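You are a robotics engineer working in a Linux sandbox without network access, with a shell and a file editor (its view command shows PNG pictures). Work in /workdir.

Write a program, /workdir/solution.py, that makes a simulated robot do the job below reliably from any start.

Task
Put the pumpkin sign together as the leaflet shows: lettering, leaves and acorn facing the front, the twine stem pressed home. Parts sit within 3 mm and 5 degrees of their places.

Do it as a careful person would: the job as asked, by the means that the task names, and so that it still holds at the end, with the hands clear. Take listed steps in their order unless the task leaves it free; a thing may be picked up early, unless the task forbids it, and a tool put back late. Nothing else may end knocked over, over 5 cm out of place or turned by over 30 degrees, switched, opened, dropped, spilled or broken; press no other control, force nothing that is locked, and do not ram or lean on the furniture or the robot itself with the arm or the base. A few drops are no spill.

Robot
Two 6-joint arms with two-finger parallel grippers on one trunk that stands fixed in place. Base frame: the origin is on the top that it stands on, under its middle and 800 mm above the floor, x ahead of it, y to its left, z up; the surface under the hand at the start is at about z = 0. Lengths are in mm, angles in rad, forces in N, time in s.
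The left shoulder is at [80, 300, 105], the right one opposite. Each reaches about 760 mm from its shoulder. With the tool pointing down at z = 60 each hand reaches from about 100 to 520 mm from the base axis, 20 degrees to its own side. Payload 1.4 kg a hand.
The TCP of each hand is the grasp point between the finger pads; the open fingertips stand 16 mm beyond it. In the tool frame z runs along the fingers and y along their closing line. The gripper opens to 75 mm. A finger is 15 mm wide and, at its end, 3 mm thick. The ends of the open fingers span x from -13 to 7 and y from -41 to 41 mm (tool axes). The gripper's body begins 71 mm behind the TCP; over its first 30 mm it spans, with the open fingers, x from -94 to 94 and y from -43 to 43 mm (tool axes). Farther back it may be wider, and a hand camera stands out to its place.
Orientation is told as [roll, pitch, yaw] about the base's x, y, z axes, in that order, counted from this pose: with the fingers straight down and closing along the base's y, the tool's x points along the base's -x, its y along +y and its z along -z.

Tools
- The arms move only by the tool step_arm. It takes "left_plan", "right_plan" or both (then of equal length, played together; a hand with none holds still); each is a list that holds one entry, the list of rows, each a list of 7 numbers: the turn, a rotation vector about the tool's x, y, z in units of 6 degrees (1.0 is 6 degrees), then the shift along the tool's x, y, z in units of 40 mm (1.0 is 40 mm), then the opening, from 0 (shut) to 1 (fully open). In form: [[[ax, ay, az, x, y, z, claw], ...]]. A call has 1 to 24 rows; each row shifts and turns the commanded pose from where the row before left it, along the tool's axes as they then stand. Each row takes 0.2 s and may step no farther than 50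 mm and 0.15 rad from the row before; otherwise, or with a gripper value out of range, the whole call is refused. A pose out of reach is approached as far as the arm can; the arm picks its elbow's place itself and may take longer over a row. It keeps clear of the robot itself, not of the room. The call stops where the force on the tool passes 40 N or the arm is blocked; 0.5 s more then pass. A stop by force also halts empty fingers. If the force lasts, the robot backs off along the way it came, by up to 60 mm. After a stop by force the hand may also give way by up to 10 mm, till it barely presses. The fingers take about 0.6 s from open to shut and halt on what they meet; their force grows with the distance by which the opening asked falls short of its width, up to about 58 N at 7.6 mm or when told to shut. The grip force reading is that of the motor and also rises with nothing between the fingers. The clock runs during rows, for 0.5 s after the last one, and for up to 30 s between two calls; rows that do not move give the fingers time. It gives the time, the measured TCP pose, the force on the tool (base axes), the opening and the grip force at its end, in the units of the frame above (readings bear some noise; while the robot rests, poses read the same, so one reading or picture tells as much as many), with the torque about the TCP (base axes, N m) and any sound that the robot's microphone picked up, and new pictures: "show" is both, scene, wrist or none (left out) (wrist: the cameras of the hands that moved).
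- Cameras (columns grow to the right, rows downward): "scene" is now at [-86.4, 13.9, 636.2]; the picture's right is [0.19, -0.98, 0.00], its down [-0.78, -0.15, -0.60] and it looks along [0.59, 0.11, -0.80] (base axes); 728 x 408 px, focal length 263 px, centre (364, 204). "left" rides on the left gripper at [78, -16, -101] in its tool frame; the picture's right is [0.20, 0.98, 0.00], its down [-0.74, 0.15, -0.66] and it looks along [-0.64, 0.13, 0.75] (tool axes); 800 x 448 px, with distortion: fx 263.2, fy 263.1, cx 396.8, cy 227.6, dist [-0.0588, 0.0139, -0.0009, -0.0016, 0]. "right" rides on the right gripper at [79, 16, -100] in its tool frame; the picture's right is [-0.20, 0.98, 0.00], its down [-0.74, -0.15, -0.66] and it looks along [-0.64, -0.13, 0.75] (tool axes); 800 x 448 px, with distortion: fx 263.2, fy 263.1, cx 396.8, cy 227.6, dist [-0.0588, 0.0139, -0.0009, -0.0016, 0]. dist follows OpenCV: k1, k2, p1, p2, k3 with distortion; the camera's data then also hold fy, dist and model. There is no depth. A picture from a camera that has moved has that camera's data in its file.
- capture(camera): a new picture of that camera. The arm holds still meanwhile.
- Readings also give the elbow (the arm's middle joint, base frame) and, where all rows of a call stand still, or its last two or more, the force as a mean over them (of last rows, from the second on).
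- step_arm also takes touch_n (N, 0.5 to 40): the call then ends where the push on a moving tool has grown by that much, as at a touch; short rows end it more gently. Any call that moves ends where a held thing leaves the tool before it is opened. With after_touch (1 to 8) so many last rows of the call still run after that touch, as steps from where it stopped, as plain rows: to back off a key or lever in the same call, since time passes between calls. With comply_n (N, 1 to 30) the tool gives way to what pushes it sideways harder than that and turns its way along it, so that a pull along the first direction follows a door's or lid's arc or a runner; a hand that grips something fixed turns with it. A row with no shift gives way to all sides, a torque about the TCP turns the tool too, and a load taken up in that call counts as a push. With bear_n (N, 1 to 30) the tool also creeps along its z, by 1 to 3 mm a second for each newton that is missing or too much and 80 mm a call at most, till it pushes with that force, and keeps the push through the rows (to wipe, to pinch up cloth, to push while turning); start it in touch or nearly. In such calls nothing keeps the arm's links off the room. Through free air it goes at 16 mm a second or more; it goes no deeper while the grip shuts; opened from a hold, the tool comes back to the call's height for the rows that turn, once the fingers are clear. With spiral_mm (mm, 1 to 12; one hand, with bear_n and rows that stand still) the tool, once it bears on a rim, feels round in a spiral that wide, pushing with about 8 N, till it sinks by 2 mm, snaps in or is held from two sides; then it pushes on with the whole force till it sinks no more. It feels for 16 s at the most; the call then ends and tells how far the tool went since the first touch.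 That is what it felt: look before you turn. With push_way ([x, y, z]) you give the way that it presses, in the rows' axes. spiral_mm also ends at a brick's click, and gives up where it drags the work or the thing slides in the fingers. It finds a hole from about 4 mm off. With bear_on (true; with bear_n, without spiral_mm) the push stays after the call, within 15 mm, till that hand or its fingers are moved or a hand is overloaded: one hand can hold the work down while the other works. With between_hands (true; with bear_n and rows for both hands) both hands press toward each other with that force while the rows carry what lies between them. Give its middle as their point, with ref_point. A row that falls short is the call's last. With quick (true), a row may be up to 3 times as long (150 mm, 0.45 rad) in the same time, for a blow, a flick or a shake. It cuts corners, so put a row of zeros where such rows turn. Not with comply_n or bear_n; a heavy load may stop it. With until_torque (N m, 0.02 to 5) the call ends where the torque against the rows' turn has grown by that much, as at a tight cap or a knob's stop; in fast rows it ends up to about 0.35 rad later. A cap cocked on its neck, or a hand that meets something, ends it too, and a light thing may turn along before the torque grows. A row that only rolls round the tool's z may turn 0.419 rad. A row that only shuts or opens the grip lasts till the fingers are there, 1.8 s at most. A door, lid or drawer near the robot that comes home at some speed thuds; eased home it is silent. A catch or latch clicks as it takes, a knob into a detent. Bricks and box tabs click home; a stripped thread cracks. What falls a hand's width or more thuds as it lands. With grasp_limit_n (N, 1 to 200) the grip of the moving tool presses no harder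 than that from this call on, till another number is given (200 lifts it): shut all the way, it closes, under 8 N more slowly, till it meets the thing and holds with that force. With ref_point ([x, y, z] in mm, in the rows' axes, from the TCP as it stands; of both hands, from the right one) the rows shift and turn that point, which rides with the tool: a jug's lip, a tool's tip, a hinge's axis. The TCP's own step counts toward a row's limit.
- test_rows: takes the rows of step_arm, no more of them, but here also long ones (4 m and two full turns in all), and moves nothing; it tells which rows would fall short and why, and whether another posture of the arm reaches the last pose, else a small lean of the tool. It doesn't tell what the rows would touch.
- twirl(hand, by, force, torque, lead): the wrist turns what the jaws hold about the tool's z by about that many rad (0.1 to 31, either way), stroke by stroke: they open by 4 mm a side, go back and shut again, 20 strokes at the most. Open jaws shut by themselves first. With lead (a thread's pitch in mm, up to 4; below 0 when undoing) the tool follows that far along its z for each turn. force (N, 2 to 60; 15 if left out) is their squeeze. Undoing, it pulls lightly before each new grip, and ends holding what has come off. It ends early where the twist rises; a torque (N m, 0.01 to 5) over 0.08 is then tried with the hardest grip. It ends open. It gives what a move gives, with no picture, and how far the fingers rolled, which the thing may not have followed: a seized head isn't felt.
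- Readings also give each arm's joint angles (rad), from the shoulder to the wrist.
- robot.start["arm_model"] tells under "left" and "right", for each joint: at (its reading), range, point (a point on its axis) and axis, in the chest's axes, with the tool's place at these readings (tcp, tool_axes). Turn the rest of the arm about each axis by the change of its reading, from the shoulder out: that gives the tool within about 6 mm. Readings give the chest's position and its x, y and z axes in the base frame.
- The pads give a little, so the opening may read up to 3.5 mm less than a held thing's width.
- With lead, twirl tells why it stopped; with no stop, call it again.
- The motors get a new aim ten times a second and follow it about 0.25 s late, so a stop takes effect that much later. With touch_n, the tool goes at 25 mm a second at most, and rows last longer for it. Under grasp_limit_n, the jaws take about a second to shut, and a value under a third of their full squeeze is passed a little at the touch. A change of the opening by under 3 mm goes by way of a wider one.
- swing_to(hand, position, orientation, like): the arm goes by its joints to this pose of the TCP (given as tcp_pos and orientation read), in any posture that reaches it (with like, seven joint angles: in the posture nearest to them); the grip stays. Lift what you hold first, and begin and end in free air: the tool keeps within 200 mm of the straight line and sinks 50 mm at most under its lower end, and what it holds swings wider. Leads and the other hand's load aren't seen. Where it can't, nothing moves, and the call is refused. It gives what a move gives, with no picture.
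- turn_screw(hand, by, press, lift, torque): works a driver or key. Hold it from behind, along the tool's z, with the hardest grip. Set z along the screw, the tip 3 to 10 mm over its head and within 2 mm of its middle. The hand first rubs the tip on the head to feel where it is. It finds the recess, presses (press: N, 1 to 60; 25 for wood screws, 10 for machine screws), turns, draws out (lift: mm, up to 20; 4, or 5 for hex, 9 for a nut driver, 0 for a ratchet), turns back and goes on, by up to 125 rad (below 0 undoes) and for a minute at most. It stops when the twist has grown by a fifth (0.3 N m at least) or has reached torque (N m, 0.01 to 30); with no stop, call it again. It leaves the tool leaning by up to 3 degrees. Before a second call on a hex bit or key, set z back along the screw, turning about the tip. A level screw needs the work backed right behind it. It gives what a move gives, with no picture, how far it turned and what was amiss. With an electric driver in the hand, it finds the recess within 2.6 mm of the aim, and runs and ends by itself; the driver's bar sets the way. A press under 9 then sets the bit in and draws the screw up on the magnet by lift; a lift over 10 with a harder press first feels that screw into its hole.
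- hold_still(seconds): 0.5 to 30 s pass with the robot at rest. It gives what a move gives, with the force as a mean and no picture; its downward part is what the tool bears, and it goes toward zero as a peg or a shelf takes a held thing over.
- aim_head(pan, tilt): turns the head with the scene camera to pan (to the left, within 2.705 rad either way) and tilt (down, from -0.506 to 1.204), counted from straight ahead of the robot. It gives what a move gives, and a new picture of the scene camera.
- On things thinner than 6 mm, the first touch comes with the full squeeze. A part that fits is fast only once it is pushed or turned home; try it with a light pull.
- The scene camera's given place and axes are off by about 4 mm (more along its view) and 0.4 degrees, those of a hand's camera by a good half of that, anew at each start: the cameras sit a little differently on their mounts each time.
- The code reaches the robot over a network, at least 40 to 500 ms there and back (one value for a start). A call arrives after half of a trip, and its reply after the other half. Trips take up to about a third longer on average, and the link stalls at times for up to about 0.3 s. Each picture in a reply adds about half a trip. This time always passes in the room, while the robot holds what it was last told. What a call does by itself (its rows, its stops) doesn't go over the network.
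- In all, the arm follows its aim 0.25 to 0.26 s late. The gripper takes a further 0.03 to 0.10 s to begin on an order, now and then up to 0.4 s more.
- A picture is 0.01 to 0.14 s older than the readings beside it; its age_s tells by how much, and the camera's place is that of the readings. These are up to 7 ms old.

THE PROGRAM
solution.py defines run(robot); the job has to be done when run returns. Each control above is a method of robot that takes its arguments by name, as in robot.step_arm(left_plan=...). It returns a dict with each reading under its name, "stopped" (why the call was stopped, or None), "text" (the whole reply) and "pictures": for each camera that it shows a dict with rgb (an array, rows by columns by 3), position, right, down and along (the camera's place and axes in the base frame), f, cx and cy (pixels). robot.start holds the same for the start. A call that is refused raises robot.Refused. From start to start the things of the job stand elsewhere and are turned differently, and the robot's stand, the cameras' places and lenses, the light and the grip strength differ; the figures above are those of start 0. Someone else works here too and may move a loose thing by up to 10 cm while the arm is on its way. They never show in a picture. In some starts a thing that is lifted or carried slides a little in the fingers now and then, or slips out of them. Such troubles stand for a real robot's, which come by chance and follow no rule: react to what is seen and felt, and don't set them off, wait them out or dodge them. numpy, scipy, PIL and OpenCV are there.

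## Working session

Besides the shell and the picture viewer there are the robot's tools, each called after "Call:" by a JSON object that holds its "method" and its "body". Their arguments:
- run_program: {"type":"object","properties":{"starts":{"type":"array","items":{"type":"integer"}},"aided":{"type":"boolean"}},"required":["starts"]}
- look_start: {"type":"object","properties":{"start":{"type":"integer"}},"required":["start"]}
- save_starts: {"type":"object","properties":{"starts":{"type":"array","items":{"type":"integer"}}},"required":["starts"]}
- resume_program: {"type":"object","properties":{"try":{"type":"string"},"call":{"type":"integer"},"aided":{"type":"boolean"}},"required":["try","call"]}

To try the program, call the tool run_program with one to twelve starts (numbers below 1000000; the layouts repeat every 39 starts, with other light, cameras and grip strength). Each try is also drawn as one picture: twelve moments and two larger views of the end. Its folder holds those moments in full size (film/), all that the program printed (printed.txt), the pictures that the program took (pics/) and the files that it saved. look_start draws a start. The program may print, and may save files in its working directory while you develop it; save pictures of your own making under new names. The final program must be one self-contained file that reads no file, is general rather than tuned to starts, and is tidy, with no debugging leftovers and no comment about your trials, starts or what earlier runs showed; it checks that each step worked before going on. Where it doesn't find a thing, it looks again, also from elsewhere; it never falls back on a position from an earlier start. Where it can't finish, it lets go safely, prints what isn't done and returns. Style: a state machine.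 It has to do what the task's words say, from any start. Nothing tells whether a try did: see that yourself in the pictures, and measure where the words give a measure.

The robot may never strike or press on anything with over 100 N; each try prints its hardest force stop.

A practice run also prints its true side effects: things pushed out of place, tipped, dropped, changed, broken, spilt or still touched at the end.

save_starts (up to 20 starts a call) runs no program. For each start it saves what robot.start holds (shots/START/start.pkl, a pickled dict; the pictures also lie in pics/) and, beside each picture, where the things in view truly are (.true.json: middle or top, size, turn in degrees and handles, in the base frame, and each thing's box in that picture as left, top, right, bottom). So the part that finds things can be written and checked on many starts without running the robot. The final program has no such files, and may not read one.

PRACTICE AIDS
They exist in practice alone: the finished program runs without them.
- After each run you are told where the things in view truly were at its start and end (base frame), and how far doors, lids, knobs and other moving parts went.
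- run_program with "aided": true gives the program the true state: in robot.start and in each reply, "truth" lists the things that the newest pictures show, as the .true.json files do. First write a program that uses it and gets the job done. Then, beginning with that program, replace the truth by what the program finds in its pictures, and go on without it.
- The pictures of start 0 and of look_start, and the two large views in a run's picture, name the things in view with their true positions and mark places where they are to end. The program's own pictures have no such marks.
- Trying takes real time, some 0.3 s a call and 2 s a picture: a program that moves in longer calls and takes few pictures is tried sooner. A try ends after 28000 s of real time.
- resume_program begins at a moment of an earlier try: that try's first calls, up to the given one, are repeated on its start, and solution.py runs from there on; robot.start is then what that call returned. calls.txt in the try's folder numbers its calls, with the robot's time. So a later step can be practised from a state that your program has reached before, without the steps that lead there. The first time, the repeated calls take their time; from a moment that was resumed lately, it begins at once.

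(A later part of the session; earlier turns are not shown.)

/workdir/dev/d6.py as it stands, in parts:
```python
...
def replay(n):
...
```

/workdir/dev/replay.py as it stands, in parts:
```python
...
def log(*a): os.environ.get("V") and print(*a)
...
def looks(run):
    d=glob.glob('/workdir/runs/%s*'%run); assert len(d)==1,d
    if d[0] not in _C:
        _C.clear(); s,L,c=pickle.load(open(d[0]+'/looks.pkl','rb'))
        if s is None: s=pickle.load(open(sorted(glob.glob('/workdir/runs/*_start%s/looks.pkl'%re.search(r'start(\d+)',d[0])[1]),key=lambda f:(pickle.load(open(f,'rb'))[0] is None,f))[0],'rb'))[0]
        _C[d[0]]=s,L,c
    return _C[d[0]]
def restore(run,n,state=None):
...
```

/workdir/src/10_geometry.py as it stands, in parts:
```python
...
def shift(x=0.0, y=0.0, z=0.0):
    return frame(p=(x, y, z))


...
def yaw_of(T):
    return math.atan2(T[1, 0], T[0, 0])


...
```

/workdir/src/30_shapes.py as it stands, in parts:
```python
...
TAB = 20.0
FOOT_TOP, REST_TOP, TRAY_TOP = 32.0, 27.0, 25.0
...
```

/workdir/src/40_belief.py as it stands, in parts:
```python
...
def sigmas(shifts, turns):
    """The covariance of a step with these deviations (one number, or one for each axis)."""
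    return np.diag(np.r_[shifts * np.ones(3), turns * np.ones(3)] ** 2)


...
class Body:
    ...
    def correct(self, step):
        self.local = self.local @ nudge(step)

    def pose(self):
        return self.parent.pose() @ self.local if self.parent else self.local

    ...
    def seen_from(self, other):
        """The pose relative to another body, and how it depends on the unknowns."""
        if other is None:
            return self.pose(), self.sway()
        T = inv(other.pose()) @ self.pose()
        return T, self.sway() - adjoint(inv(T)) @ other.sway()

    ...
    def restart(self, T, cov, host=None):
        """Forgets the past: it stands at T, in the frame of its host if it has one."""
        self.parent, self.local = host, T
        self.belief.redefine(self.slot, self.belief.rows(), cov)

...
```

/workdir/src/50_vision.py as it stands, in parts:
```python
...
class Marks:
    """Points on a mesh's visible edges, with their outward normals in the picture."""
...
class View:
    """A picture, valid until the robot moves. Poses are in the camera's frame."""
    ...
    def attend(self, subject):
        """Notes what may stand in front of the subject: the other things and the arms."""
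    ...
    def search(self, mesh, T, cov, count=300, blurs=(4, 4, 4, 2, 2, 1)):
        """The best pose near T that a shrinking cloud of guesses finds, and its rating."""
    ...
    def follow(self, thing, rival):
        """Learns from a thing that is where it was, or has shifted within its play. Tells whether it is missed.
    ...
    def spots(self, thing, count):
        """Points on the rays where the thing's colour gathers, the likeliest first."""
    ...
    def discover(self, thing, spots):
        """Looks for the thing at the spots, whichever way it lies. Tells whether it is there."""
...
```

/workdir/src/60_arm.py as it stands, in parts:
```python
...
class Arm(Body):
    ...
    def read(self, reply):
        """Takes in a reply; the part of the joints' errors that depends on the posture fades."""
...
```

View /workdir/v/b.jpg

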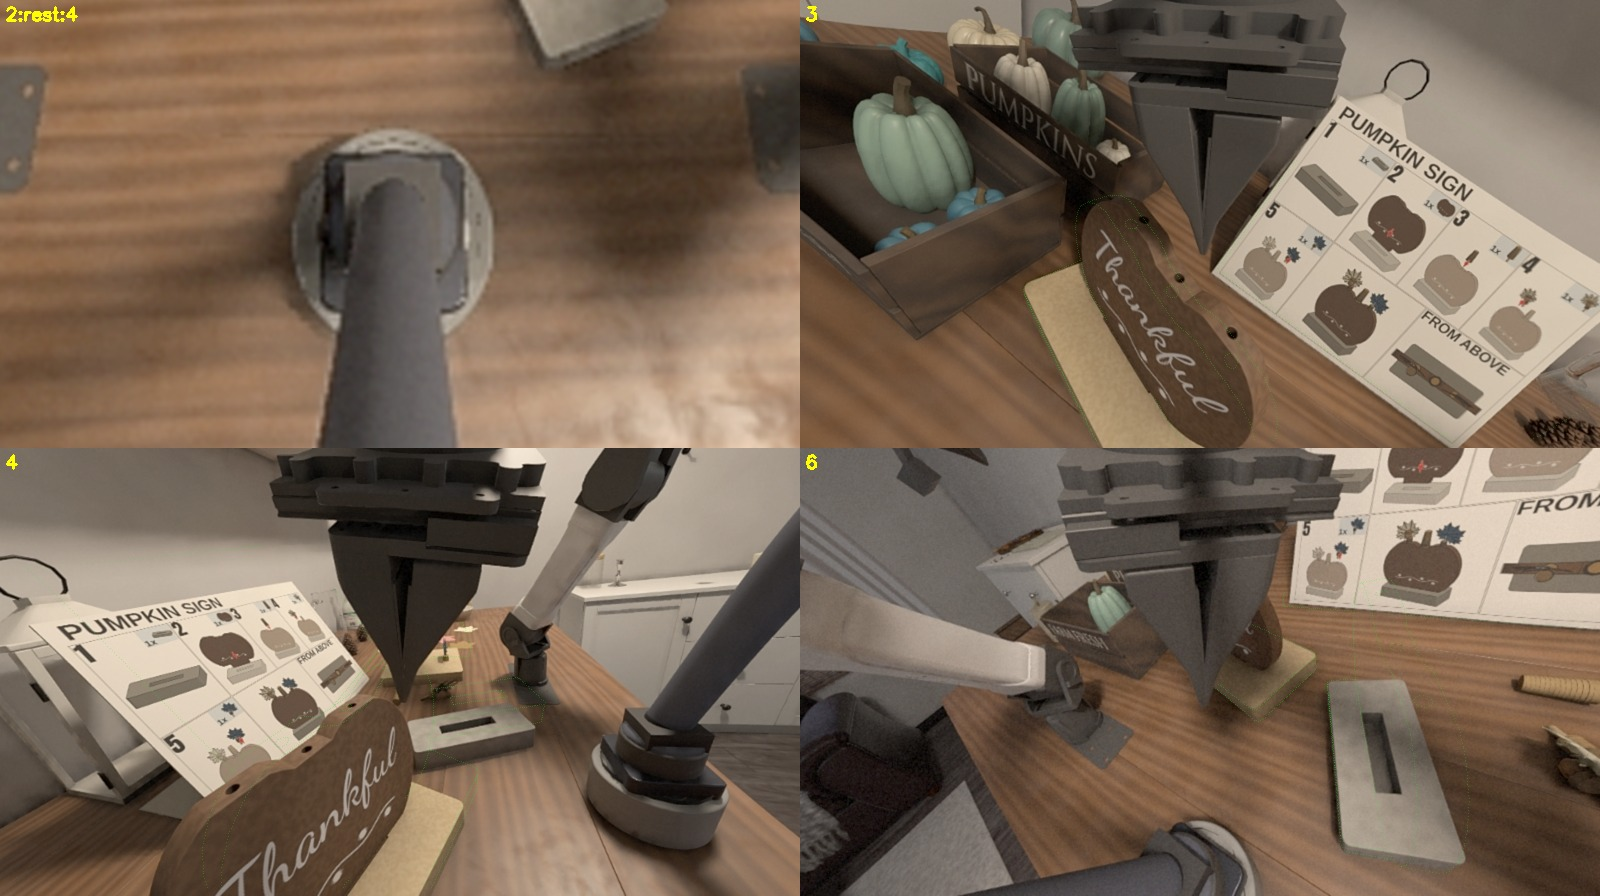

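```bash
cd /workdir && cat > dev/t1.py <<'E'
exec(open('/workdir/dev/replay.py').read())
run='024_start141'
s,L,c=looks(run)
for rep in range(4):
    job,view,rgb=restore(run,2); job.room.random.bit_generator.advance(rep*1000)
    job.eyes.head=view.camera
    for a in job.arms: a.correct(np.zeros(6))
    for n in ('foot','tray','rest','leaflet'): t=job.things[n]; view.discover(t,view.spots(t,3))
    print({n:(job.things[n].pose()[:3,3].round(),round(math.degrees(yaw_of(job.things[n].pose())),1)) for n in ('foot','tray','rest','leaflet')})
    b=job.board; b.play=sigmas((1,.5,.5),(.04,.01,.01)); b.restart(shift(z=REST_TOP-TAB),b.play,job.things['rest']); b.known=True
    k=L[3]; arm=job.arms[0]; arm.angles=k['arms'][0][0]; arm.width=k['arms'][0][3]
    cam=job.eyes.hands[arm]; pic=dict(k['pic'],rgb=cv2.imdecode(k['jpg'],1)); v=View(cam,pic,job.room)
    for t in job.things.values():
        if t.known:
            v.follow(t,0); s_=v.seen.get(t)
            print('  ',t.name,s_ and (round(float(s_.support),2),round(s_.rating/s_.length,2),round(s_.share,2)),np.degrees(arm.offsets).round(1),arm.kinematics.base.round())
E
python dev/t1.py; cat > dev/t2.py <<'E'
import re,glob
for f in sorted(glob.glob('/workdir/runs/02[2-9]*/log.txt')):
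    T=open(f).read()
    print(f[14:26],re.search(r'discover rest (\S+ \S+)',T)[1],'|',re.search(r'look 3 (.*)',T)[1][:110])
E
python dev/t2.py
```

```text
{'foot': (array([173., -87.,  -0.]), -158.9), 'tray': (array([ 293., -372.,    0.]), -81.9), 'rest': (array([264., 130.,   0.]), -109.3), 'leaflet': (array([ 423., -106.,    3.]), -90.7)}
   tray None [-0.   0.   0.  -0.1 -0.  -0. ] [ 60. 300. 103.]
   foot None [-0.   0.   0.  -0.1 -0.  -0. ] [ 60. 300. 103.]
   rest (0.87, 0.36, np.float64(0.45)) [0.  0.3 0.3 7.4 0.5 0.9] [ 94. 297.  97.]
   board None [0.  0.3 0.3 7.4 0.5 0.9] [ 94. 297.  97.]
   leaflet (0.71, 0.53, np.float64(0.6)) [0.1 0.2 0.2 7.  1.4 0.6] [ 93. 301.  95.]
{'foot': (array([173., -87.,  -0.]), -158.9), 'tray': (array([ 293., -372.,    0.]), -81.9), 'rest': (array([264., 130.,   0.]), -109.3), 'leaflet': (array([ 423., -106.,    3.]), -90.7)}
   tray None [-0.   0.   0.  -0.1 -0.  -0. ] [ 60. 300. 103.]
   foot None [-0.   0.   0.  -0.1 -0.  -0. ] [ 60. 300. 103.]
   rest (0.86, 0.37, np.float64(0.45)) [0.  0.3 0.3 7.4 0.6 0.9] [ 94. 297.  97.]
   board None [0.  0.3 0.3 7.4 0.6 0.9] [ 94. 297.  97.]
   leaflet (0.68, 0.52, np.float64(0.6)) [0.1 0.2 0.2 7.  1.9 0.5] [ 94. 303.  95.]
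{'foot': (array([173., -87.,  -0.]), -158.9), 'tray': (array([ 293., -372.,    0.]), -81.9), 'rest': (array([264., 130.,   0.]), -109.3), 'leaflet': (array([ 423., -106.,    3.]), -90.7)}
   tray None [-0.   0.   0.  -0.1 -0.  -0. ] [ 60. 300. 103.]
   foot None [-0.   0.   0.  -0.1 -0.  -0. ] [ 60. 300. 103.]
   rest (0.86, 0.37, np.float64(0.45)) [0.  0.3 0.3 7.4 0.6 0.9] [ 94. 297.  97.]
   board None [0.  0.3 0.3 7.4 0.6 0.9] [ 94. 297.  97.]
   leaflet (0.7, 0.52, np.float64(0.61)) [0.1 0.2 0.2 6.9 1.8 0.5] [ 93. 303.  95.]
{'foot': (array([173., -87.,  -0.]), -158.9), 'tray': (array([ 293., -372.,    0.]), -81.9), 'rest': (array([264., 130.,   0.]), -109.3), 'leaflet': (array([ 423., -106.,    3.]), -90.7)}
   tray None [-0.   0.   0.  -0.1 -0.  -0. ] [ 60. 300. 103.]
   foot None [-0.   0.   0.  -0.1 -0.  -0. ] [ 60. 300. 103.]
   rest (0.88, 0.37, np.float64(0.44)) [0.  0.3 0.3 7.4 0.4 1. ] [ 94. 296.  98.]
   board None [0.  0.3 0.3 7.4 0.4 1. ] [ 94. 296.  98.]
   leaflet (0.68, 0.5, np.float64(0.61)) [0.1 0.2 0.2 7.  1.6 0.6] [ 94. 302.  95.]
022_start49/ 0.95 0.36 | left rest:0.97/0.52/16.1 board:0.86/0.21/12.1 leafl:0.92/0.66/13.2 
022_start66/ 0.94 0.33 | left tray:0.76/0.34/11.8 foot:0.97/0.37/12.8 rest:0.86/0.44/16.5 board:0.68/0.13/13.3 leafl:0.93/0.74/22.5 
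022_start75/ 0.96 0.37 | left foot:0.97/0.15/23.7 board:0.89/0.24/12.8 
022_start76/ 0.97 0.38 | left rest:0.80/0.41/27.8 board:0.84/0.19/21.1 leafl:1.00/0.75/28.2 
022_start93/ 0.92 0.31 | left rest:0.95/0.53/8.3 board:0.74/0.17/4.2 leafl:1.00/0.66/33.9 
022_start97/ 0.96 0.36 | left tray:0.68/0.28/26.5 rest:0.91/0.41/9.2 board:0.93/0.22/6.1 leafl:1.00/0.96/22.8 
023_start117 0.92 0.34 | left tray:0.79/0.26/9.3 foot:0.97/0.45/7.2 rest:0.98/0.58/5.9 board:0.82/0.16/5.0 leafl:1.00/0.89/8.6 
023_start118 0.89 0.25 | left rest:1.00/0.64/14.4 board:0.87/0.21/11.5 leafl:1.00/0.77/34.2 
023_start119 0.9 0.37 | left rest:1.00/0.64/5.8 board:0.89/0.22/7.3 leafl:1.00/0.68/22.4 
023_start120 0.96 0.3 | left rest:0.96/0.52/8.6 board:0.88/0.24/7.5 leafl:1.00/0.96/11.1 
023_start121 0.93 0.35 | left foot:0.86/0.45/9.1 rest:0.99/0.52/9.2 board:0.90/0.25/4.1 leafl:0.99/0.66/7.9 
023_start122 0.95 0.32 | left tray:0.89/0.42/3.1 foot:0.99/0.44/6.3 rest:0.98/0.37/9.9 board:0.86/0.21/7.6 leafl:1.00/0.79/8.6 
023_start123 0.95 0.38 | left rest:0.93/0.58/17.2 board:0.85/0.18/14.6 leafl:1.00/0.85/31.9 
023_start124 0.94 0.34 | left rest:0.98/0.65/18.3 board:0.88/0.17/16.8 leafl:1.00/0.67/44.5 
023_start125 0.92 0.33 | left rest:0.99/0.48/8.2 board:0.88/0.19/6.8 leafl:0.93/0.59/10.0 
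023_start126 0.9 0.34 | left tray:0.86/0.38/24.3 foot:0.94/0.49/16.8 rest:0.97/0.56/12.6 board:0.87/0.25/9.5 leafl:1.00/0.91/11.8 
023_start128 0.9 0.32 | left rest:0.98/0.63/6.5 board:0.85/0.17/6.5 leafl:0.92/0.70/31.6 
023_start132 0.91 0.28 | left rest:0.96/0.43/11.5 board:0.87/0.18/8.5 leafl:1.00/0.65/6.4 
024_start129 0.94 0.34 | left rest:0.94/0.54/9.6 board:0.90/0.22/8.3 leafl:0.89/0.48/30.4 
024_start130 0.89 0.31 | left rest:0.99/0.62/8.1 board:0.88/0.18/7.8 leafl:0.95/0.74/19.5 
024_start131 0.95 0.39 | left rest:0.99/0.63/14.7 board:0.88/0.19/11.7 leafl:1.00/0.92/12.1 
024_start133 0.96 0.37 | left rest:1.00/0.59/6.8 board:0.84/0.18/7.6 leafl:1.00/0.71/25.8 
024_start134 0.94 0.35 | left foot:0.96/0.47/10.5 rest:0.99/0.57/9.4 board:0.94/0.26/7.1 leafl:0.99/0.73/30.1 
024_start135 0.92 0.32 | left rest:0.94/0.50/10.5 board:0.89/0.24/10.4 leafl:0.82/0.53/42.6 
024_start137 0.97 0.3 | left tray:0.99/0.45/31.4 foot:0.93/0.34/19.6 rest:0.93/0.45/11.7 board:0.83/0.15/9.8 leafl:0.97/0.77/28.1 
024_start138 0.95 0.32 | left rest:0.95/0.48/17.0 board:0.90/0.20/12.1 leafl:1.00/1.00/26.5 
024_start139 0.94 0.33 | left rest:0.97/0.53/12.8 board:0.88/0.21/10.3 leafl:1.00/0.98/9.2 
024_start140 0.91 0.3 | right tray:0.67/0.33/19.4 rest:0.65/0.52/8.0 board:0.88/0.22/6.7 leafl:1.00/0.91/10.5 
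024_start141 0.87 0.26 | left rest:0.87/0.38/22.9 leafl:0.74/0.54/49.1 MISSED board
024_start142 0.89 0.34 | left rest:1.00/0.61/9.1 board:0.91/0.24/8.3 leafl:1.00/0.80/21.5 
```

```bash
cd /workdir && cat > dev/t1.py <<'E'
exec(open('/workdir/dev/replay.py').read())
import copy
for d in sorted(glob.glob('/workdir/runs/02[2-4]*'))[int(sys.argv[1])::2]:
    run=d.split('/')[-1]
    try: s,L,c=looks(run+'/..'*0) if len(glob.glob(d+'*'))==1 else (None,)*3
    except Exception as e: print(e); continue
    if L is None: continue
    out=run
    for side in ('left','right'):
        n=next(i for i in range(3,len(L)) if L[i]['cam']==side); ai=side=='right'
        for mode in 'AB':
            job,view,rgb=restore(run,2); job.eyes.head=view.camera
            for nm in ('foot','tray','rest','leaflet'): t=job.things[nm]; view.discover(t,view.spots(t,3))
            b=job.board; b.play=sigmas((1,.5,.5),(.04,.01,.01)); b.restart(shift(z=REST_TOP-TAB),b.play,job.things['rest']); b.known=True
            k=L[n]; arm=job.arms[ai]
            for a,st in zip(job.arms,k['arms']): a.angles=st[0]; a.width=st[3]
            cam=job.eyes.hands[arm]; cam.local=L[ai]['camlocal']; pic=dict(k['pic'],rgb=cv2.imdecode(k['jpg'],1)); v=View(cam,pic,job.room)
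            ts=[t for t in job.things.values() if t.known]
            def size(t):
                v.attend(t); return len(Marks(v,t.shape,t.seen_from(cam)[0],4).places)
            if mode=='B': ts.sort(key=lambda t:-size(t))
            for t in ts: v.follow(t,0)
            e=np.degrees(arm.offsets-L[-1]['arms'][ai][1])[3:]
            out+=' | %s %s %.1f %d/%d %.2f'%(side[0],mode,np.linalg.norm(e),len(v.seen),len(v.missed),np.mean([x.support for x in v.seen.values()] or [0]))
    print(out,flush=True)
E
(timeout 560 python dev/t1.py 0 > v/o0.txt 2>&1 & timeout 560 python dev/t1.py 1 > v/o1.txt 2>&1; wait); sort v/o0.txt v/o1.txt
```

```text
022_start49 | l A 1.5 3/0 0.92 | l B 1.3 3/0 0.92 | r A 0.8 2/0 0.97 | r B 0.8 2/0 0.97
022_start66 | l A 1.0 5/0 0.82 | l B 1.1 5/0 0.81 | r A 1.2 2/0 0.85 | r B 1.2 2/0 0.85
022_start75 | l A 0.2 2/0 0.95 | l B 0.5 3/0 0.95 | r A 0.7 4/0 0.89 | r B 0.7 4/0 0.89
022_start76 | l A 1.4 3/0 0.87 | l B 1.1 3/0 0.90 | r A 0.8 4/0 0.93 | r B 0.8 4/0 0.93
022_start93 | l A 5.1 3/0 0.91 | l B 0.6 3/0 0.89 | r A 0.5 3/0 0.95 | r B 0.5 3/0 0.96
022_start97 | l A 1.2 5/0 0.85 | l B 0.4 5/0 0.89 | r A 0.6 5/0 0.90 | r B 0.6 5/0 0.90
023_start117 | l A 1.5 5/0 0.91 | l B 1.5 5/0 0.91 | r A 0.3 2/0 0.97 | r B 0.3 2/0 0.97
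023_start118 | l A 1.7 3/0 0.96 | l B 1.3 3/0 0.96 | r A 0.8 2/0 0.90 | r B 0.8 2/0 0.90
023_start119 | l A 2.0 3/0 0.97 | l B 1.7 3/0 0.97 | r A 2.0 3/0 0.89 | r B 2.0 3/0 0.89
023_start120 | l A 3.0 3/0 0.95 | l B 2.9 3/0 0.96 | r A 0.5 3/0 0.94 | r B 0.5 3/0 0.94
023_start121 | l A 1.2 4/0 0.94 | l B 1.1 4/0 0.94 | r A 0.7 3/0 0.91 | r B 0.7 3/0 0.91
023_start122 | l A 0.8 5/0 0.95 | l B 0.8 5/0 0.94 | r A 0.6 1/0 0.99 | r B 0.6 1/0 0.99
023_start123 | l A 1.1 3/0 0.93 | l B 1.1 3/0 0.93 | r A 0.3 2/0 0.98 | r B 0.3 2/0 0.98
023_start124 | l A 3.0 3/0 0.96 | l B 2.4 3/0 0.95 | r A 0.9 3/0 0.94 | r B 0.9 3/0 0.94
023_start125 | l A 0.9 3/0 0.93 | l B 0.9 3/0 0.94 | r A 1.1 5/0 0.93 | r B 1.1 5/0 0.93
023_start126 | l A 0.3 5/0 0.92 | l B 0.4 5/0 0.93 | r A 0.6 3/0 0.93 | r B 0.6 3/0 0.93
023_start128 | l A 4.4 3/0 0.91 | l B 4.0 3/0 0.92 | r A 0.3 1/0 0.97 | r B 0.3 1/0 0.97
023_start132 | l A 0.8 3/0 0.94 | l B 0.8 3/0 0.95 | r A 0.8 2/0 0.88 | r B 0.8 2/0 0.88
024_start129 | l A 5.8 3/0 0.91 | l B 1.3 3/0 0.88 | r A 0.6 2/0 0.98 | r B 0.6 2/0 0.98
024_start130 | l A 0.4 3/0 0.94 | l B 0.3 3/0 0.94 | r A 0.6 2/0 0.99 | r B 0.6 2/0 0.99
024_start131 | l A 0.9 3/0 0.96 | l B 1.0 3/0 0.95 | r A 1.3 2/0 0.98 | r B 1.3 2/0 0.98
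024_start133 | l A 4.1 3/0 0.95 | l B 3.6 3/0 0.94 | r A 0.5 2/0 0.99 | r B 0.5 2/0 0.99
024_start134 | l A 0.3 5/0 0.94 | l B 0.3 5/0 0.93 | r A 0.4 4/0 0.92 | r B 0.4 4/0 0.92
024_start135 | l A 0.7 3/0 0.97 | l B 0.7 3/0 0.97 | r A 0.2 5/0 0.90 | r B 0.3 5/0 0.90
024_start137 | l A 0.1 5/0 0.93 | l B 0.2 5/0 0.93 | r A 3.3 0/0 0.00 | r B 3.3 0/0 0.00
024_start138 | l A 0.8 3/0 0.94 | l B 0.8 3/0 0.94 | r A 0.5 4/0 0.86 | r B 0.5 4/0 0.86
024_start139 | l A 1.0 3/0 0.95 | l B 0.9 3/0 0.95 | r A 5.4 0/0 0.00 | r B 5.4 0/0 0.00
024_start140 | l A 4.2 1/1 1.00 | l B 4.2 1/1 1.00 | r A 3.4 4/0 0.81 | r B 1.5 5/0 0.90
024_start141 | l A 6.1 2/1 0.79 | l B 0.3 3/0 0.87 | r A 0.5 4/0 0.92 | r B 0.5 4/0 0.92
024_start142 | l A 2.6 3/0 0.97 | l B 2.3 3/0 0.97 | r A 2.1 0/0 0.00 | r B 2.1 0/0 0.00
```

```bash
cd /workdir && cat > dev/t2.py <<'E'
import re,glob
n=0
for f in sorted(glob.glob('/workdir/runs/02[2-9]*/log.txt')):
    L=open(f).read().split('\n'); st=None; first=False; looks=[]
    for l in L:
        if 'STATE' in l: st=l.split()[3:5]; first=True
        if ' look ' in l: looks.append(l)
        if re.match(r'\s*\d+\s+\d+\s+at \[',l):
            part={'board':'board','stem':'stem','acorn':'acorn','leaf':'leaf'}[st[1]]; host='foot' if part=='board' else 'board'
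            v=[float(x) for x in re.search(r'\[(.*?)\]',l)[1].split()]
            t=' '.join(looks[-2:])
            if (st[0]=='insert' and first) or st[0]=='release':
                n+=1
                if host+':' not in t or part+':' not in t: print(f[14:26],st,'host' if host+':' not in t else '', 'part' if part+':' not in t else '',l[:9])
            if st[0]=='press' and (max(abs(v[0]),abs(v[1]))>2.5): print(f[14:26],st,v)
            first=False
print(n)
E
python dev/t2.py | grep -v start137
```

```text
022_start97/ ['press', 'board'] [15.84, -1.26, -2.11]
022_start97/ ['press', 'board'] [10.58, 0.16, -4.59]
023_start123 ['release', 'board'] host   203 447 
023_start125 ['press', 'board'] [3.34, -0.45, 2.4]
023_start125 ['press', 'board'] [2.99, -0.75, 0.29]
023_start126 ['release', 'board'] host   151 260 
023_start128 ['press', 'board'] [-2.79, 0.32, 1.73]
023_start132 ['insert', 'leaf']  part  449 680 
024_start129 ['release', 'board'] host   159 263 
024_start131 ['press', 'board'] [-2.62, 0.91, 2.1]
233
```

```bash
cd /workdir && awk '/STATE insert board/{p=1} /STATE fetch stem/{exit} p' runs/022_start97/log.txt | cut -c1-150 | tail -34; grep -B14 -A6 "not to be seen in the hand" runs/023_start132/log.txt | cut -c1-150
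```

```text
 170 298   down 2 [-0.38 -0.49 19.09] [0.3  0.46] [0.1 0.  2. ]
 171 299   down 4.5 [-1.07 -1.2  19.31] [0.46 0.66] [-0.1  0.6  0.2]
 172 300   down 7 [-2.45  0.19 19.42] [0.88 1.14] [-0.6 -3.7  2.3]
 173 300   down 7 [-2.25  0.02 19.  ] [1.87 1.06] [-1.7 -2.   1.3]
 174 301   down 7 [-0.82 -1.62 18.59] [2.77 1.05] [ 3.8  8.2 -2.4]
 175 302   down 7 [-0.3  -0.28 19.17] [3.09 1.7 ] [-0.9  4.1 -3.6]
 176 303   down 7 [-0.79  0.47 16.09] [3.21 1.81] [-2.5 -3.4 -3.9]
 177 304   down 7 [-0.19  0.12 19.95] [3.53 1.62] [1.5 4.3 1.2]
 178 305   down 7 [ 0.27  0.05 19.76] [3.61 1.58] [-3.5 -1.9 -4.3]
 179 306   down 7 [-1.63 -1.56 19.05] [3.5  1.56] [ 0.  -1.9  0.7]
 180 307   down 7 [ 1.18 -0.33 20.59] [4.   2.18] [ 3.6  5.3 -0.2]
 181 308   down 7 [ 0.18  1.26 19.94] [3.53 2.32] [-2.4 -1.4 -3.5]
 182 309   down 7 [-0.7  -1.64 15.96] [3.46 1.81] [ 0.1 -2.  -2.1]
 184 310    look 44 left tray:0.91/0.28/1.1 foot:0.73/0.00/0.8 board:0.93/0.28/2.1 stem:0.96/0.23/1.1 
 185 310    look 45 right rest:0.98/0.25/2.6 board:0.94/0.20/1.2 
 185 310    at [ 0.67  0.13 16.48] [0.46 0.12 0.38] [-0.8 -2.2 -3.2]
 186 312   in 12.0 [-0.19 -0.88 12.74] [ 0.7 -0.3  1.1]
 187 313   in 9.0 [ 0.44 -0.59  8.93] [ 0.  -0.2  1.9]
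 188 314   in 6.0 [ 0.51 -0.98  4.67] [ 0.  -1.2  0.8]
 189 315   in 3.0 [ 0.78 -0.55  3.57] [3.  1.6 1.7]
 189 315 STATE press board
 191 316    look 46 left tray:0.89/0.25/0.5 foot:0.82/-0.00/0.3 stem:0.99/0.18/0.5 
 192 316    look 47 right rest:0.96/0.24/1.4 board:0.64/0.16/9.4 
 192 316    at [15.84 -1.26 -2.11] [-0.91 -6.17 -1.24] [-0.1  0.   0.1]
 194 320   push 3 [ 1.12 -0.63 -1.68] [-1.6 -4.1  5.9]
 196 322    look 48 left tray:0.90/0.24/0.3 foot:0.83/0.01/0.3 stem:0.96/0.19/0.3 
 197 322    look 49 right rest:0.92/0.26/3.7 board:0.66/0.16/6.9 
 197 322    at [10.58  0.16 -4.59] [-0.22 -3.93 -0.69] [-1.5 -1.4  7.6]
 197 322 STATE release board
 203 329    look 50 left tray:0.93/0.29/0.3 foot:0.90/0.05/0.2 stem:0.95/0.19/0.2 
 204 329    look 51 right rest:0.91/0.37/2.4 board:0.88/0.27/1.4 leafl:0.99/0.65/1.5 
 204 329    at [0.14 0.36 1.38] [ 0.14 -0.9   0.6 ] [0.1 2.5 1. ]
 204 329 STATE choose board
 204 329    misfit board [0.14 0.36 1.38] 1.09
 433 656    misfit stem [-0.16 -0.2   0.2 ] 0.48
 433 656    misfit acorn spray [ 0.41  0.   -0.29] 0.36
 433 656 deliver 3.0
 433 656 STATE insert leaf spray
 434 656    look 107 scene tray:0.82/0.54/0.0 foot:0.99/0.48/0.0 rest:0.97/0.55/0.0 board:0.86/0.15/0.0 leafl:1.00/0.76/0.0 
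 437 664    look 108 right rest:0.95/0.41/2.0 leaf:0.69/0.02/0.1 stem:0.90/0.26/1.0 leafl:1.00/0.65/2.1 
 439 667       settle 1 3 [ 0.18 -2.29 -0.03]
 442 675 watcher [95.26 15.51 68.94]
 444 676    look 109 left tray:1.00/0.57/2.5 board:0.78/0.21/0.7 stem:0.79/0.15/0.6 
 445 679 watcher [79.51 30.58 77.45]
 447 680    look 110 left tray:1.00/0.58/2.0 board:0.74/0.17/0.9 leaf:0.73/0.25/1.8 stem:0.68/0.20/0.9 
 448 680    look 111 left tray:1.00/0.58/0.0 board:0.70/0.17/0.0 stem:0.71/0.18/0.0 
 449 680    look 112 right rest:0.92/0.19/0.4 board:0.86/0.21/0.1 acorn:0.69/0.07/0.5 stem:0.85/0.27/0.3 leafl:0.95/0.48/0.6 
 449 680    at [ 2.8   0.59 40.65] [0.1  0.1  0.08] [ 0.4 -0.8 -0.5]
 449 680 TROUBLE the leaf spray is not to be seen in the hand
 449 680 STATE recover leaf spray
 455 693 STATE choose leaf spray
 455 693 STATE deliver leaf spray
 455 693    misfit board [ 0.7  -0.11  0.41] 0.1
 455 693    misfit stem [-0.25 -0.07  0.32] 0.44
 455 693    misfit acorn spray [ 0.35  0.11 -0.15] 0.41
```

```bash
cd /workdir && ls && cp -r src src_024 && wc -l src/*.py && cat src/00*.py src/10*.py src/20*.py
```

```text
dev
mont.py
pics
runs
sheet.py
shots
solution.py
src
src_016
src_017
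start0
tab.py
v
    10 src/00_head.py
   186 src/10_geometry.py
    82 src/20_mesh.py
   174 src/30_shapes.py
   116 src/40_belief.py
   366 src/50_vision.py
   207 src/60_arm.py
   213 src/70_room.py
   187 src/75_grasps.py
   152 src/80_eyes.py
   278 src/85_hands.py
   318 src/90_job.py
  2289 total
import contextlib
import itertools
import math
from collections import Counter
from typing import NamedTuple

import cv2
import numpy as np
from scipy.linalg import block_diag
from scipy.spatial.transform import Rotation


# ---------------------------------------------------------------- geometry

X, Y, Z = np.eye(3)
FINGERS_DOWN = np.diag([-1.0, 1.0, -1.0])


def unit(v):
    v = np.asarray(v, float)
    return v / (np.linalg.norm(v, axis=-1, keepdims=True) + 1e-12)


def rot(vector):
    """Rotation matrices of rotation vectors."""
    return Rotation.from_rotvec(np.array(vector, float)).as_matrix()


def rotvec(R):
    return Rotation.from_matrix(R).as_rotvec()


def spin(axis, angle):
    """Rotations about a coordinate axis (0, 1 or 2), for an array of angles."""
    angle = np.asarray(angle, float)
    i, j = (axis + 1) % 3, (axis + 2) % 3
    R = np.zeros(angle.shape + (3, 3))
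    R[..., axis, axis] = 1
    R[..., i, i] = R[..., j, j] = np.cos(angle)
    R[..., j, i] = np.sin(angle)
    R[..., i, j] = -np.sin(angle)
    return R


def frame(R=np.eye(3), p=(0, 0, 0)):
    """Homogeneous transform(s) from rotation(s) and position(s)."""
    R, p = np.asarray(R, float), np.asarray(p, float)
    T = np.zeros(np.broadcast_shapes(R.shape[:-2], p.shape[:-1]) + (4, 4))
    T[..., :3, :3], T[..., :3, 3], T[..., 3, 3] = R, p, 1
    return T


def shift(x=0.0, y=0.0, z=0.0):
    return frame(p=(x, y, z))


def turned(axis, angle):
    return frame(spin(axis, angle))


def upright(x, y, z, yaw):
    return frame(spin(2, yaw), np.stack(np.broadcast_arrays(x, y, z), -1))


def inv(T):
    R = np.swapaxes(T[..., :3, :3], -1, -2)
    return frame(R, -(R @ T[..., :3, 3:])[..., 0])


def carry(T, points):
    """Points taken through transform(s) T."""
    points = np.asarray(points, float)
    place = T[..., :3, 3] if points.ndim == 1 else T[..., None, :3, 3]
    return points @ np.swapaxes(T[..., :3, :3], -1, -2) + place


def nudge(d):
    """The transform(s) of a small step: three shifts, then a rotation vector."""
    d = np.asarray(d, float)
    return frame(rot(d[..., 3:]), d[..., :3])


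def step_between(A, B):
    """The step d for which A @ nudge(d) is B."""
    D = inv(A) @ B
    return np.r_[D[:3, 3], rotvec(D[:3, :3])]


def adjoint(T):
    """Takes a small step in T's own axes to the same step in its parent's axes."""
    R = T[:3, :3]
    return np.block([[R, np.cross(T[:3, 3], R.T).T], [np.zeros((3, 3)), R]])


def blend(A, B, count):
    """Poses on the straight way from A (left out) to B."""
    d = step_between(A, B)
    return np.array([A @ nudge(d * t) for t in np.arange(1, count + 1) / count])


def yaw_of(T):
    return math.atan2(T[1, 0], T[0, 0])


def wrap(angle):
    return (angle + math.pi) % (2 * math.pi) - math.pi


def angle_between(a, b):
    return np.arccos(np.clip(np.sum(unit(a) * unit(b), -1), -1, 1))


def grid(*axes):
    """All combinations of the values, as one flat array for each axis."""
    return [a.ravel() for a in np.meshgrid(*axes, indexing="ij")]


class Kinematics:
    """One arm: turret, shoulder, elbow, wrist pitch, wrist yaw and roll."""

    def __init__(self, model, chest):
        joints = [0, 1, 3, 4, 5, 6]
        point = np.array(model["point"])[joints] + chest
        at = np.array(model["at"])[joints]
        tcp, axes = np.array(model["tcp"]) + chest, np.array(model["tool_axes"])
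        self.base, self.tilt = np.r_[point[0, :2], point[1, 2]], np.eye(3)
        self.offset = np.linalg.norm((point[1] - point[0])[:2])
        self.upper = np.linalg.norm(point[2] - point[1])
        self.fore = np.linalg.norm(point[3] - point[2])
        self.crook = at[1] + at[2] - math.acos((point[3] - point[2])[2] / self.fore)
        knuckle = point[5] + axes[2] * ((point[4] - point[5]) @ axes[2])
        self.hand = axes @ (tcp - knuckle)
        self.link = np.linalg.norm(knuckle - point[3])
        limits = np.array(model["range"])[joints]
        limits[0] = -2.4, 2.4
        limits[2, 0] = self.crook + 0.1
        limits[4] -= math.pi / 2
        self.low, self.high = limits.T

    def chain(self, q):
        """Tool pose(s), the joints' places and their axes."""
        q = np.asarray(q, float)
        turret = self.tilt @ spin(2, q[..., 0])

        def leaning(angle):
            return np.sin(angle)[..., None] * turret[..., 0] + np.cos(angle)[..., None] * turret[..., 2]

        shoulder = self.base + self.offset * turret[..., 0]
        elbow = shoulder + self.upper * leaning(q[..., 1])
        wrist = elbow + self.fore * leaning(q[..., 1] + q[..., 2] - self.crook)
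        pitched = turret @ spin(1, q[..., 1:4].sum(-1))
        knuckle = wrist + self.link * pitched[..., 2]
        R = pitched @ spin(0, q[..., 4]) @ spin(2, q[..., 5])
        places = np.stack([0 * shoulder + self.base, shoulder, elbow, wrist, knuckle, knuckle], -2)
        axes = np.stack([turret[..., 2]] + [turret[..., 1]] * 3 + [pitched[..., 0], R[..., 2]], -2)
        return frame(R, knuckle + R @ self.hand), places, axes

    def forward(self, q):
        return self.chain(q)[0]

    def jacobian(self, q):
        """The tool's step, in its own axes, for each joint's turn."""
        T, places, axes = self.chain(q)
        R = T[:3, :3]
        return np.c_[np.cross(axes, T[:3, 3] - places) @ R, axes @ R].T

    def torques(self, q, point, lift):
        """The joints' torques with which a point of the tool pulls upwards with that force."""
        T, places, axes = self.chain(q)
        return np.cross(axes, carry(T, point)[..., None, :] - places)[..., 2] * lift

    def inverse(self, T):
        """Joint angles for pose(s) T; a pose too far away gives a stretched elbow."""
        R = self.tilt.T @ T[..., :3, :3]
        knuckle = (T[..., :3, 3] - self.base) @ self.tilt - R @ self.hand
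        turret = np.arctan2(knuckle[..., 1], knuckle[..., 0])
        local = spin(2, -turret) @ R
        pitch = np.arctan2(local[..., 0, 2], local[..., 2, 2]) % (2 * math.pi)
        side = -np.arcsin(np.clip(local[..., 1, 2], -1, 1))
        roll = np.arctan2(local[..., 1, 0], local[..., 1, 1])
        out = np.hypot(knuckle[..., 0], knuckle[..., 1]) - self.offset - self.link * np.sin(pitch)
        up = knuckle[..., 2] - self.link * np.cos(pitch)
        bend = np.arccos(np.clip((out ** 2 + up ** 2 - self.upper ** 2 - self.fore ** 2)
                                 / (2 * self.upper * self.fore), -1, 1))
        lean = np.arctan2(out, up) - np.arctan2(self.fore * np.sin(bend),
                                                self.upper + self.fore * np.cos(bend))
        elbow = bend + self.crook
        return np.stack([turret, lean, elbow, pitch - lean - elbow, side, roll], -1)

    def within_range(self, q):
        return np.clip(q, self.low + 0.015, self.high - 0.015)

    def slack(self, q):
        """How far the posture is from the nearest joint limit or the stretched elbow."""
        ends = np.minimum(q - self.low, self.high - q).min(-1)
        return np.minimum(ends, q[..., 2] - self.low[2] - 0.1)


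# ---------------------------------------------------------------- meshes

class Mesh:
    """A surface made of lofts: (material, rings), each ring a closed row of points."""

    def __init__(self, *lofts):
        self.lofts, corners, materials = lofts, [], []
        for material, rings in lofts:
            rings = np.asarray(rings, float)
            a, d = rings[:-1], rings[1:]
            b, c = np.roll(a, -1, 1), np.roll(d, -1, 1)
            triangles = np.r_[np.stack([a, b, c], 2), np.stack([a, c, d], 2)].reshape(-1, 3, 3)
            corners.append(triangles)
            materials.append(np.full(len(triangles), material))
        corners, materials = np.concatenate(corners), np.concatenate(materials)
        normals = np.cross(corners[:, 1] - corners[:, 0], corners[:, 2] - corners[:, 0])
        real = np.linalg.norm(normals, axis=1) > 1e-6
        self.corners, self.materials, self.normals = corners[real], materials[real], unit(normals[real])
        self.points, index = np.unique(self.corners.reshape(-1, 3).round(4) + 0.0, axis=0, return_inverse=True)
        sides = {}
        for face, (i, j, k) in enumerate(index.reshape(-1, 3)):
            for a, b in ((i, j), (j, k), (k, i)):
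                sides.setdefault((min(a, b), max(a, b)), []).append(face)
        self.ends = self.points[np.array(list(sides))]
        self.faces = np.array([(faces[0], faces[-1]) for faces in sides.values()])
        self.middle = (self.points.min(0) + self.points.max(0)) / 2
        self.radius = np.linalg.norm(self.points - self.middle, axis=1).max()

    def edges(self, eye, spacing):
        """Points on the outline and creases as seen from eye, about spacing (rad) apart.

        Gives their places, their directions, their faces and which lie on the outline.
        """
        facing = np.sum(self.normals * (eye - self.corners[:, 0]), 1) > 0
        first, second = self.faces.T
        outline = (facing[first] != facing[second]) | (first == second)
        sharp = np.sum(self.normals[first] * self.normals[second], 1) < 0.6
        drawn = np.nonzero(outline | (sharp & facing[first]))[0]
        a, b = self.ends[drawn, 0], self.ends[drawn, 1]
        span = angle_between(a - eye, b - eye) + 1e-9
        total = np.cumsum(span)
        marks = np.arange(min(spacing, total[-1]) / 2, total[-1], spacing)
        k = np.searchsorted(total, marks)
        places = b[k] + (a - b)[k] * ((total[k] - marks) / span[k])[:, None]
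        face = np.where(facing[first], first, second)[drawn[k]]
        return places, unit(b - a)[k], face, outline[drawn[k]]


def hidden(points, corners, margin=0.6):
    """Which points lie behind a triangle; all in a camera's frame."""
    if not len(points) or not len(corners):
        return np.zeros(len(points), bool)
    a, b, c = corners[:, 0], corners[:, 1], corners[:, 2]
    dual = np.stack([np.cross(b, c), np.cross(c, a), np.cross(a, b)])
    dual /= (np.sum(dual[0] * a, 1) + 1e-9)[:, None]
    weights = (points - margin * unit(points)).astype(np.float32) @ dual.transpose(0, 2, 1).astype(np.float32)
    return ((weights.min(0) > 0) & (weights.sum(0) > 1)).any(1)


def rounded(length, width, radius, z):
    """A ring: a rectangle with rounded corners, at height z."""
    turn = np.add.outer(np.arange(4), np.linspace(0, 1, 4)).ravel() * math.pi / 2
    signs = np.repeat([[1, 1], [-1, 1], [-1, -1], [1, -1]], 4, 0)
    flat = signs * (np.array([length, width]) / 2 - radius) + radius * np.c_[np.cos(turn), np.sin(turn)]
    return np.c_[flat, np.full(16, z)]


def lathe(profile, place=(0, 0, 0), sides=18):
    """Rings of a body of revolution about z, from (radius, height) pairs."""
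    turn = np.arange(sides) * 2 * math.pi / sides
    return np.array([np.c_[r * np.cos(turn), r * np.sin(turn), np.full(sides, z)] for r, z in profile]) + place


def capped(*rings):
    """The rings with both ends closed."""
    return [0 * rings[0] + rings[0].mean(0), *rings, 0 * rings[-1] + rings[-1].mean(0)]


def slab(length, width, radius, height):
    return capped(rounded(length, width, radius, 0), rounded(length, width, radius, height))
```

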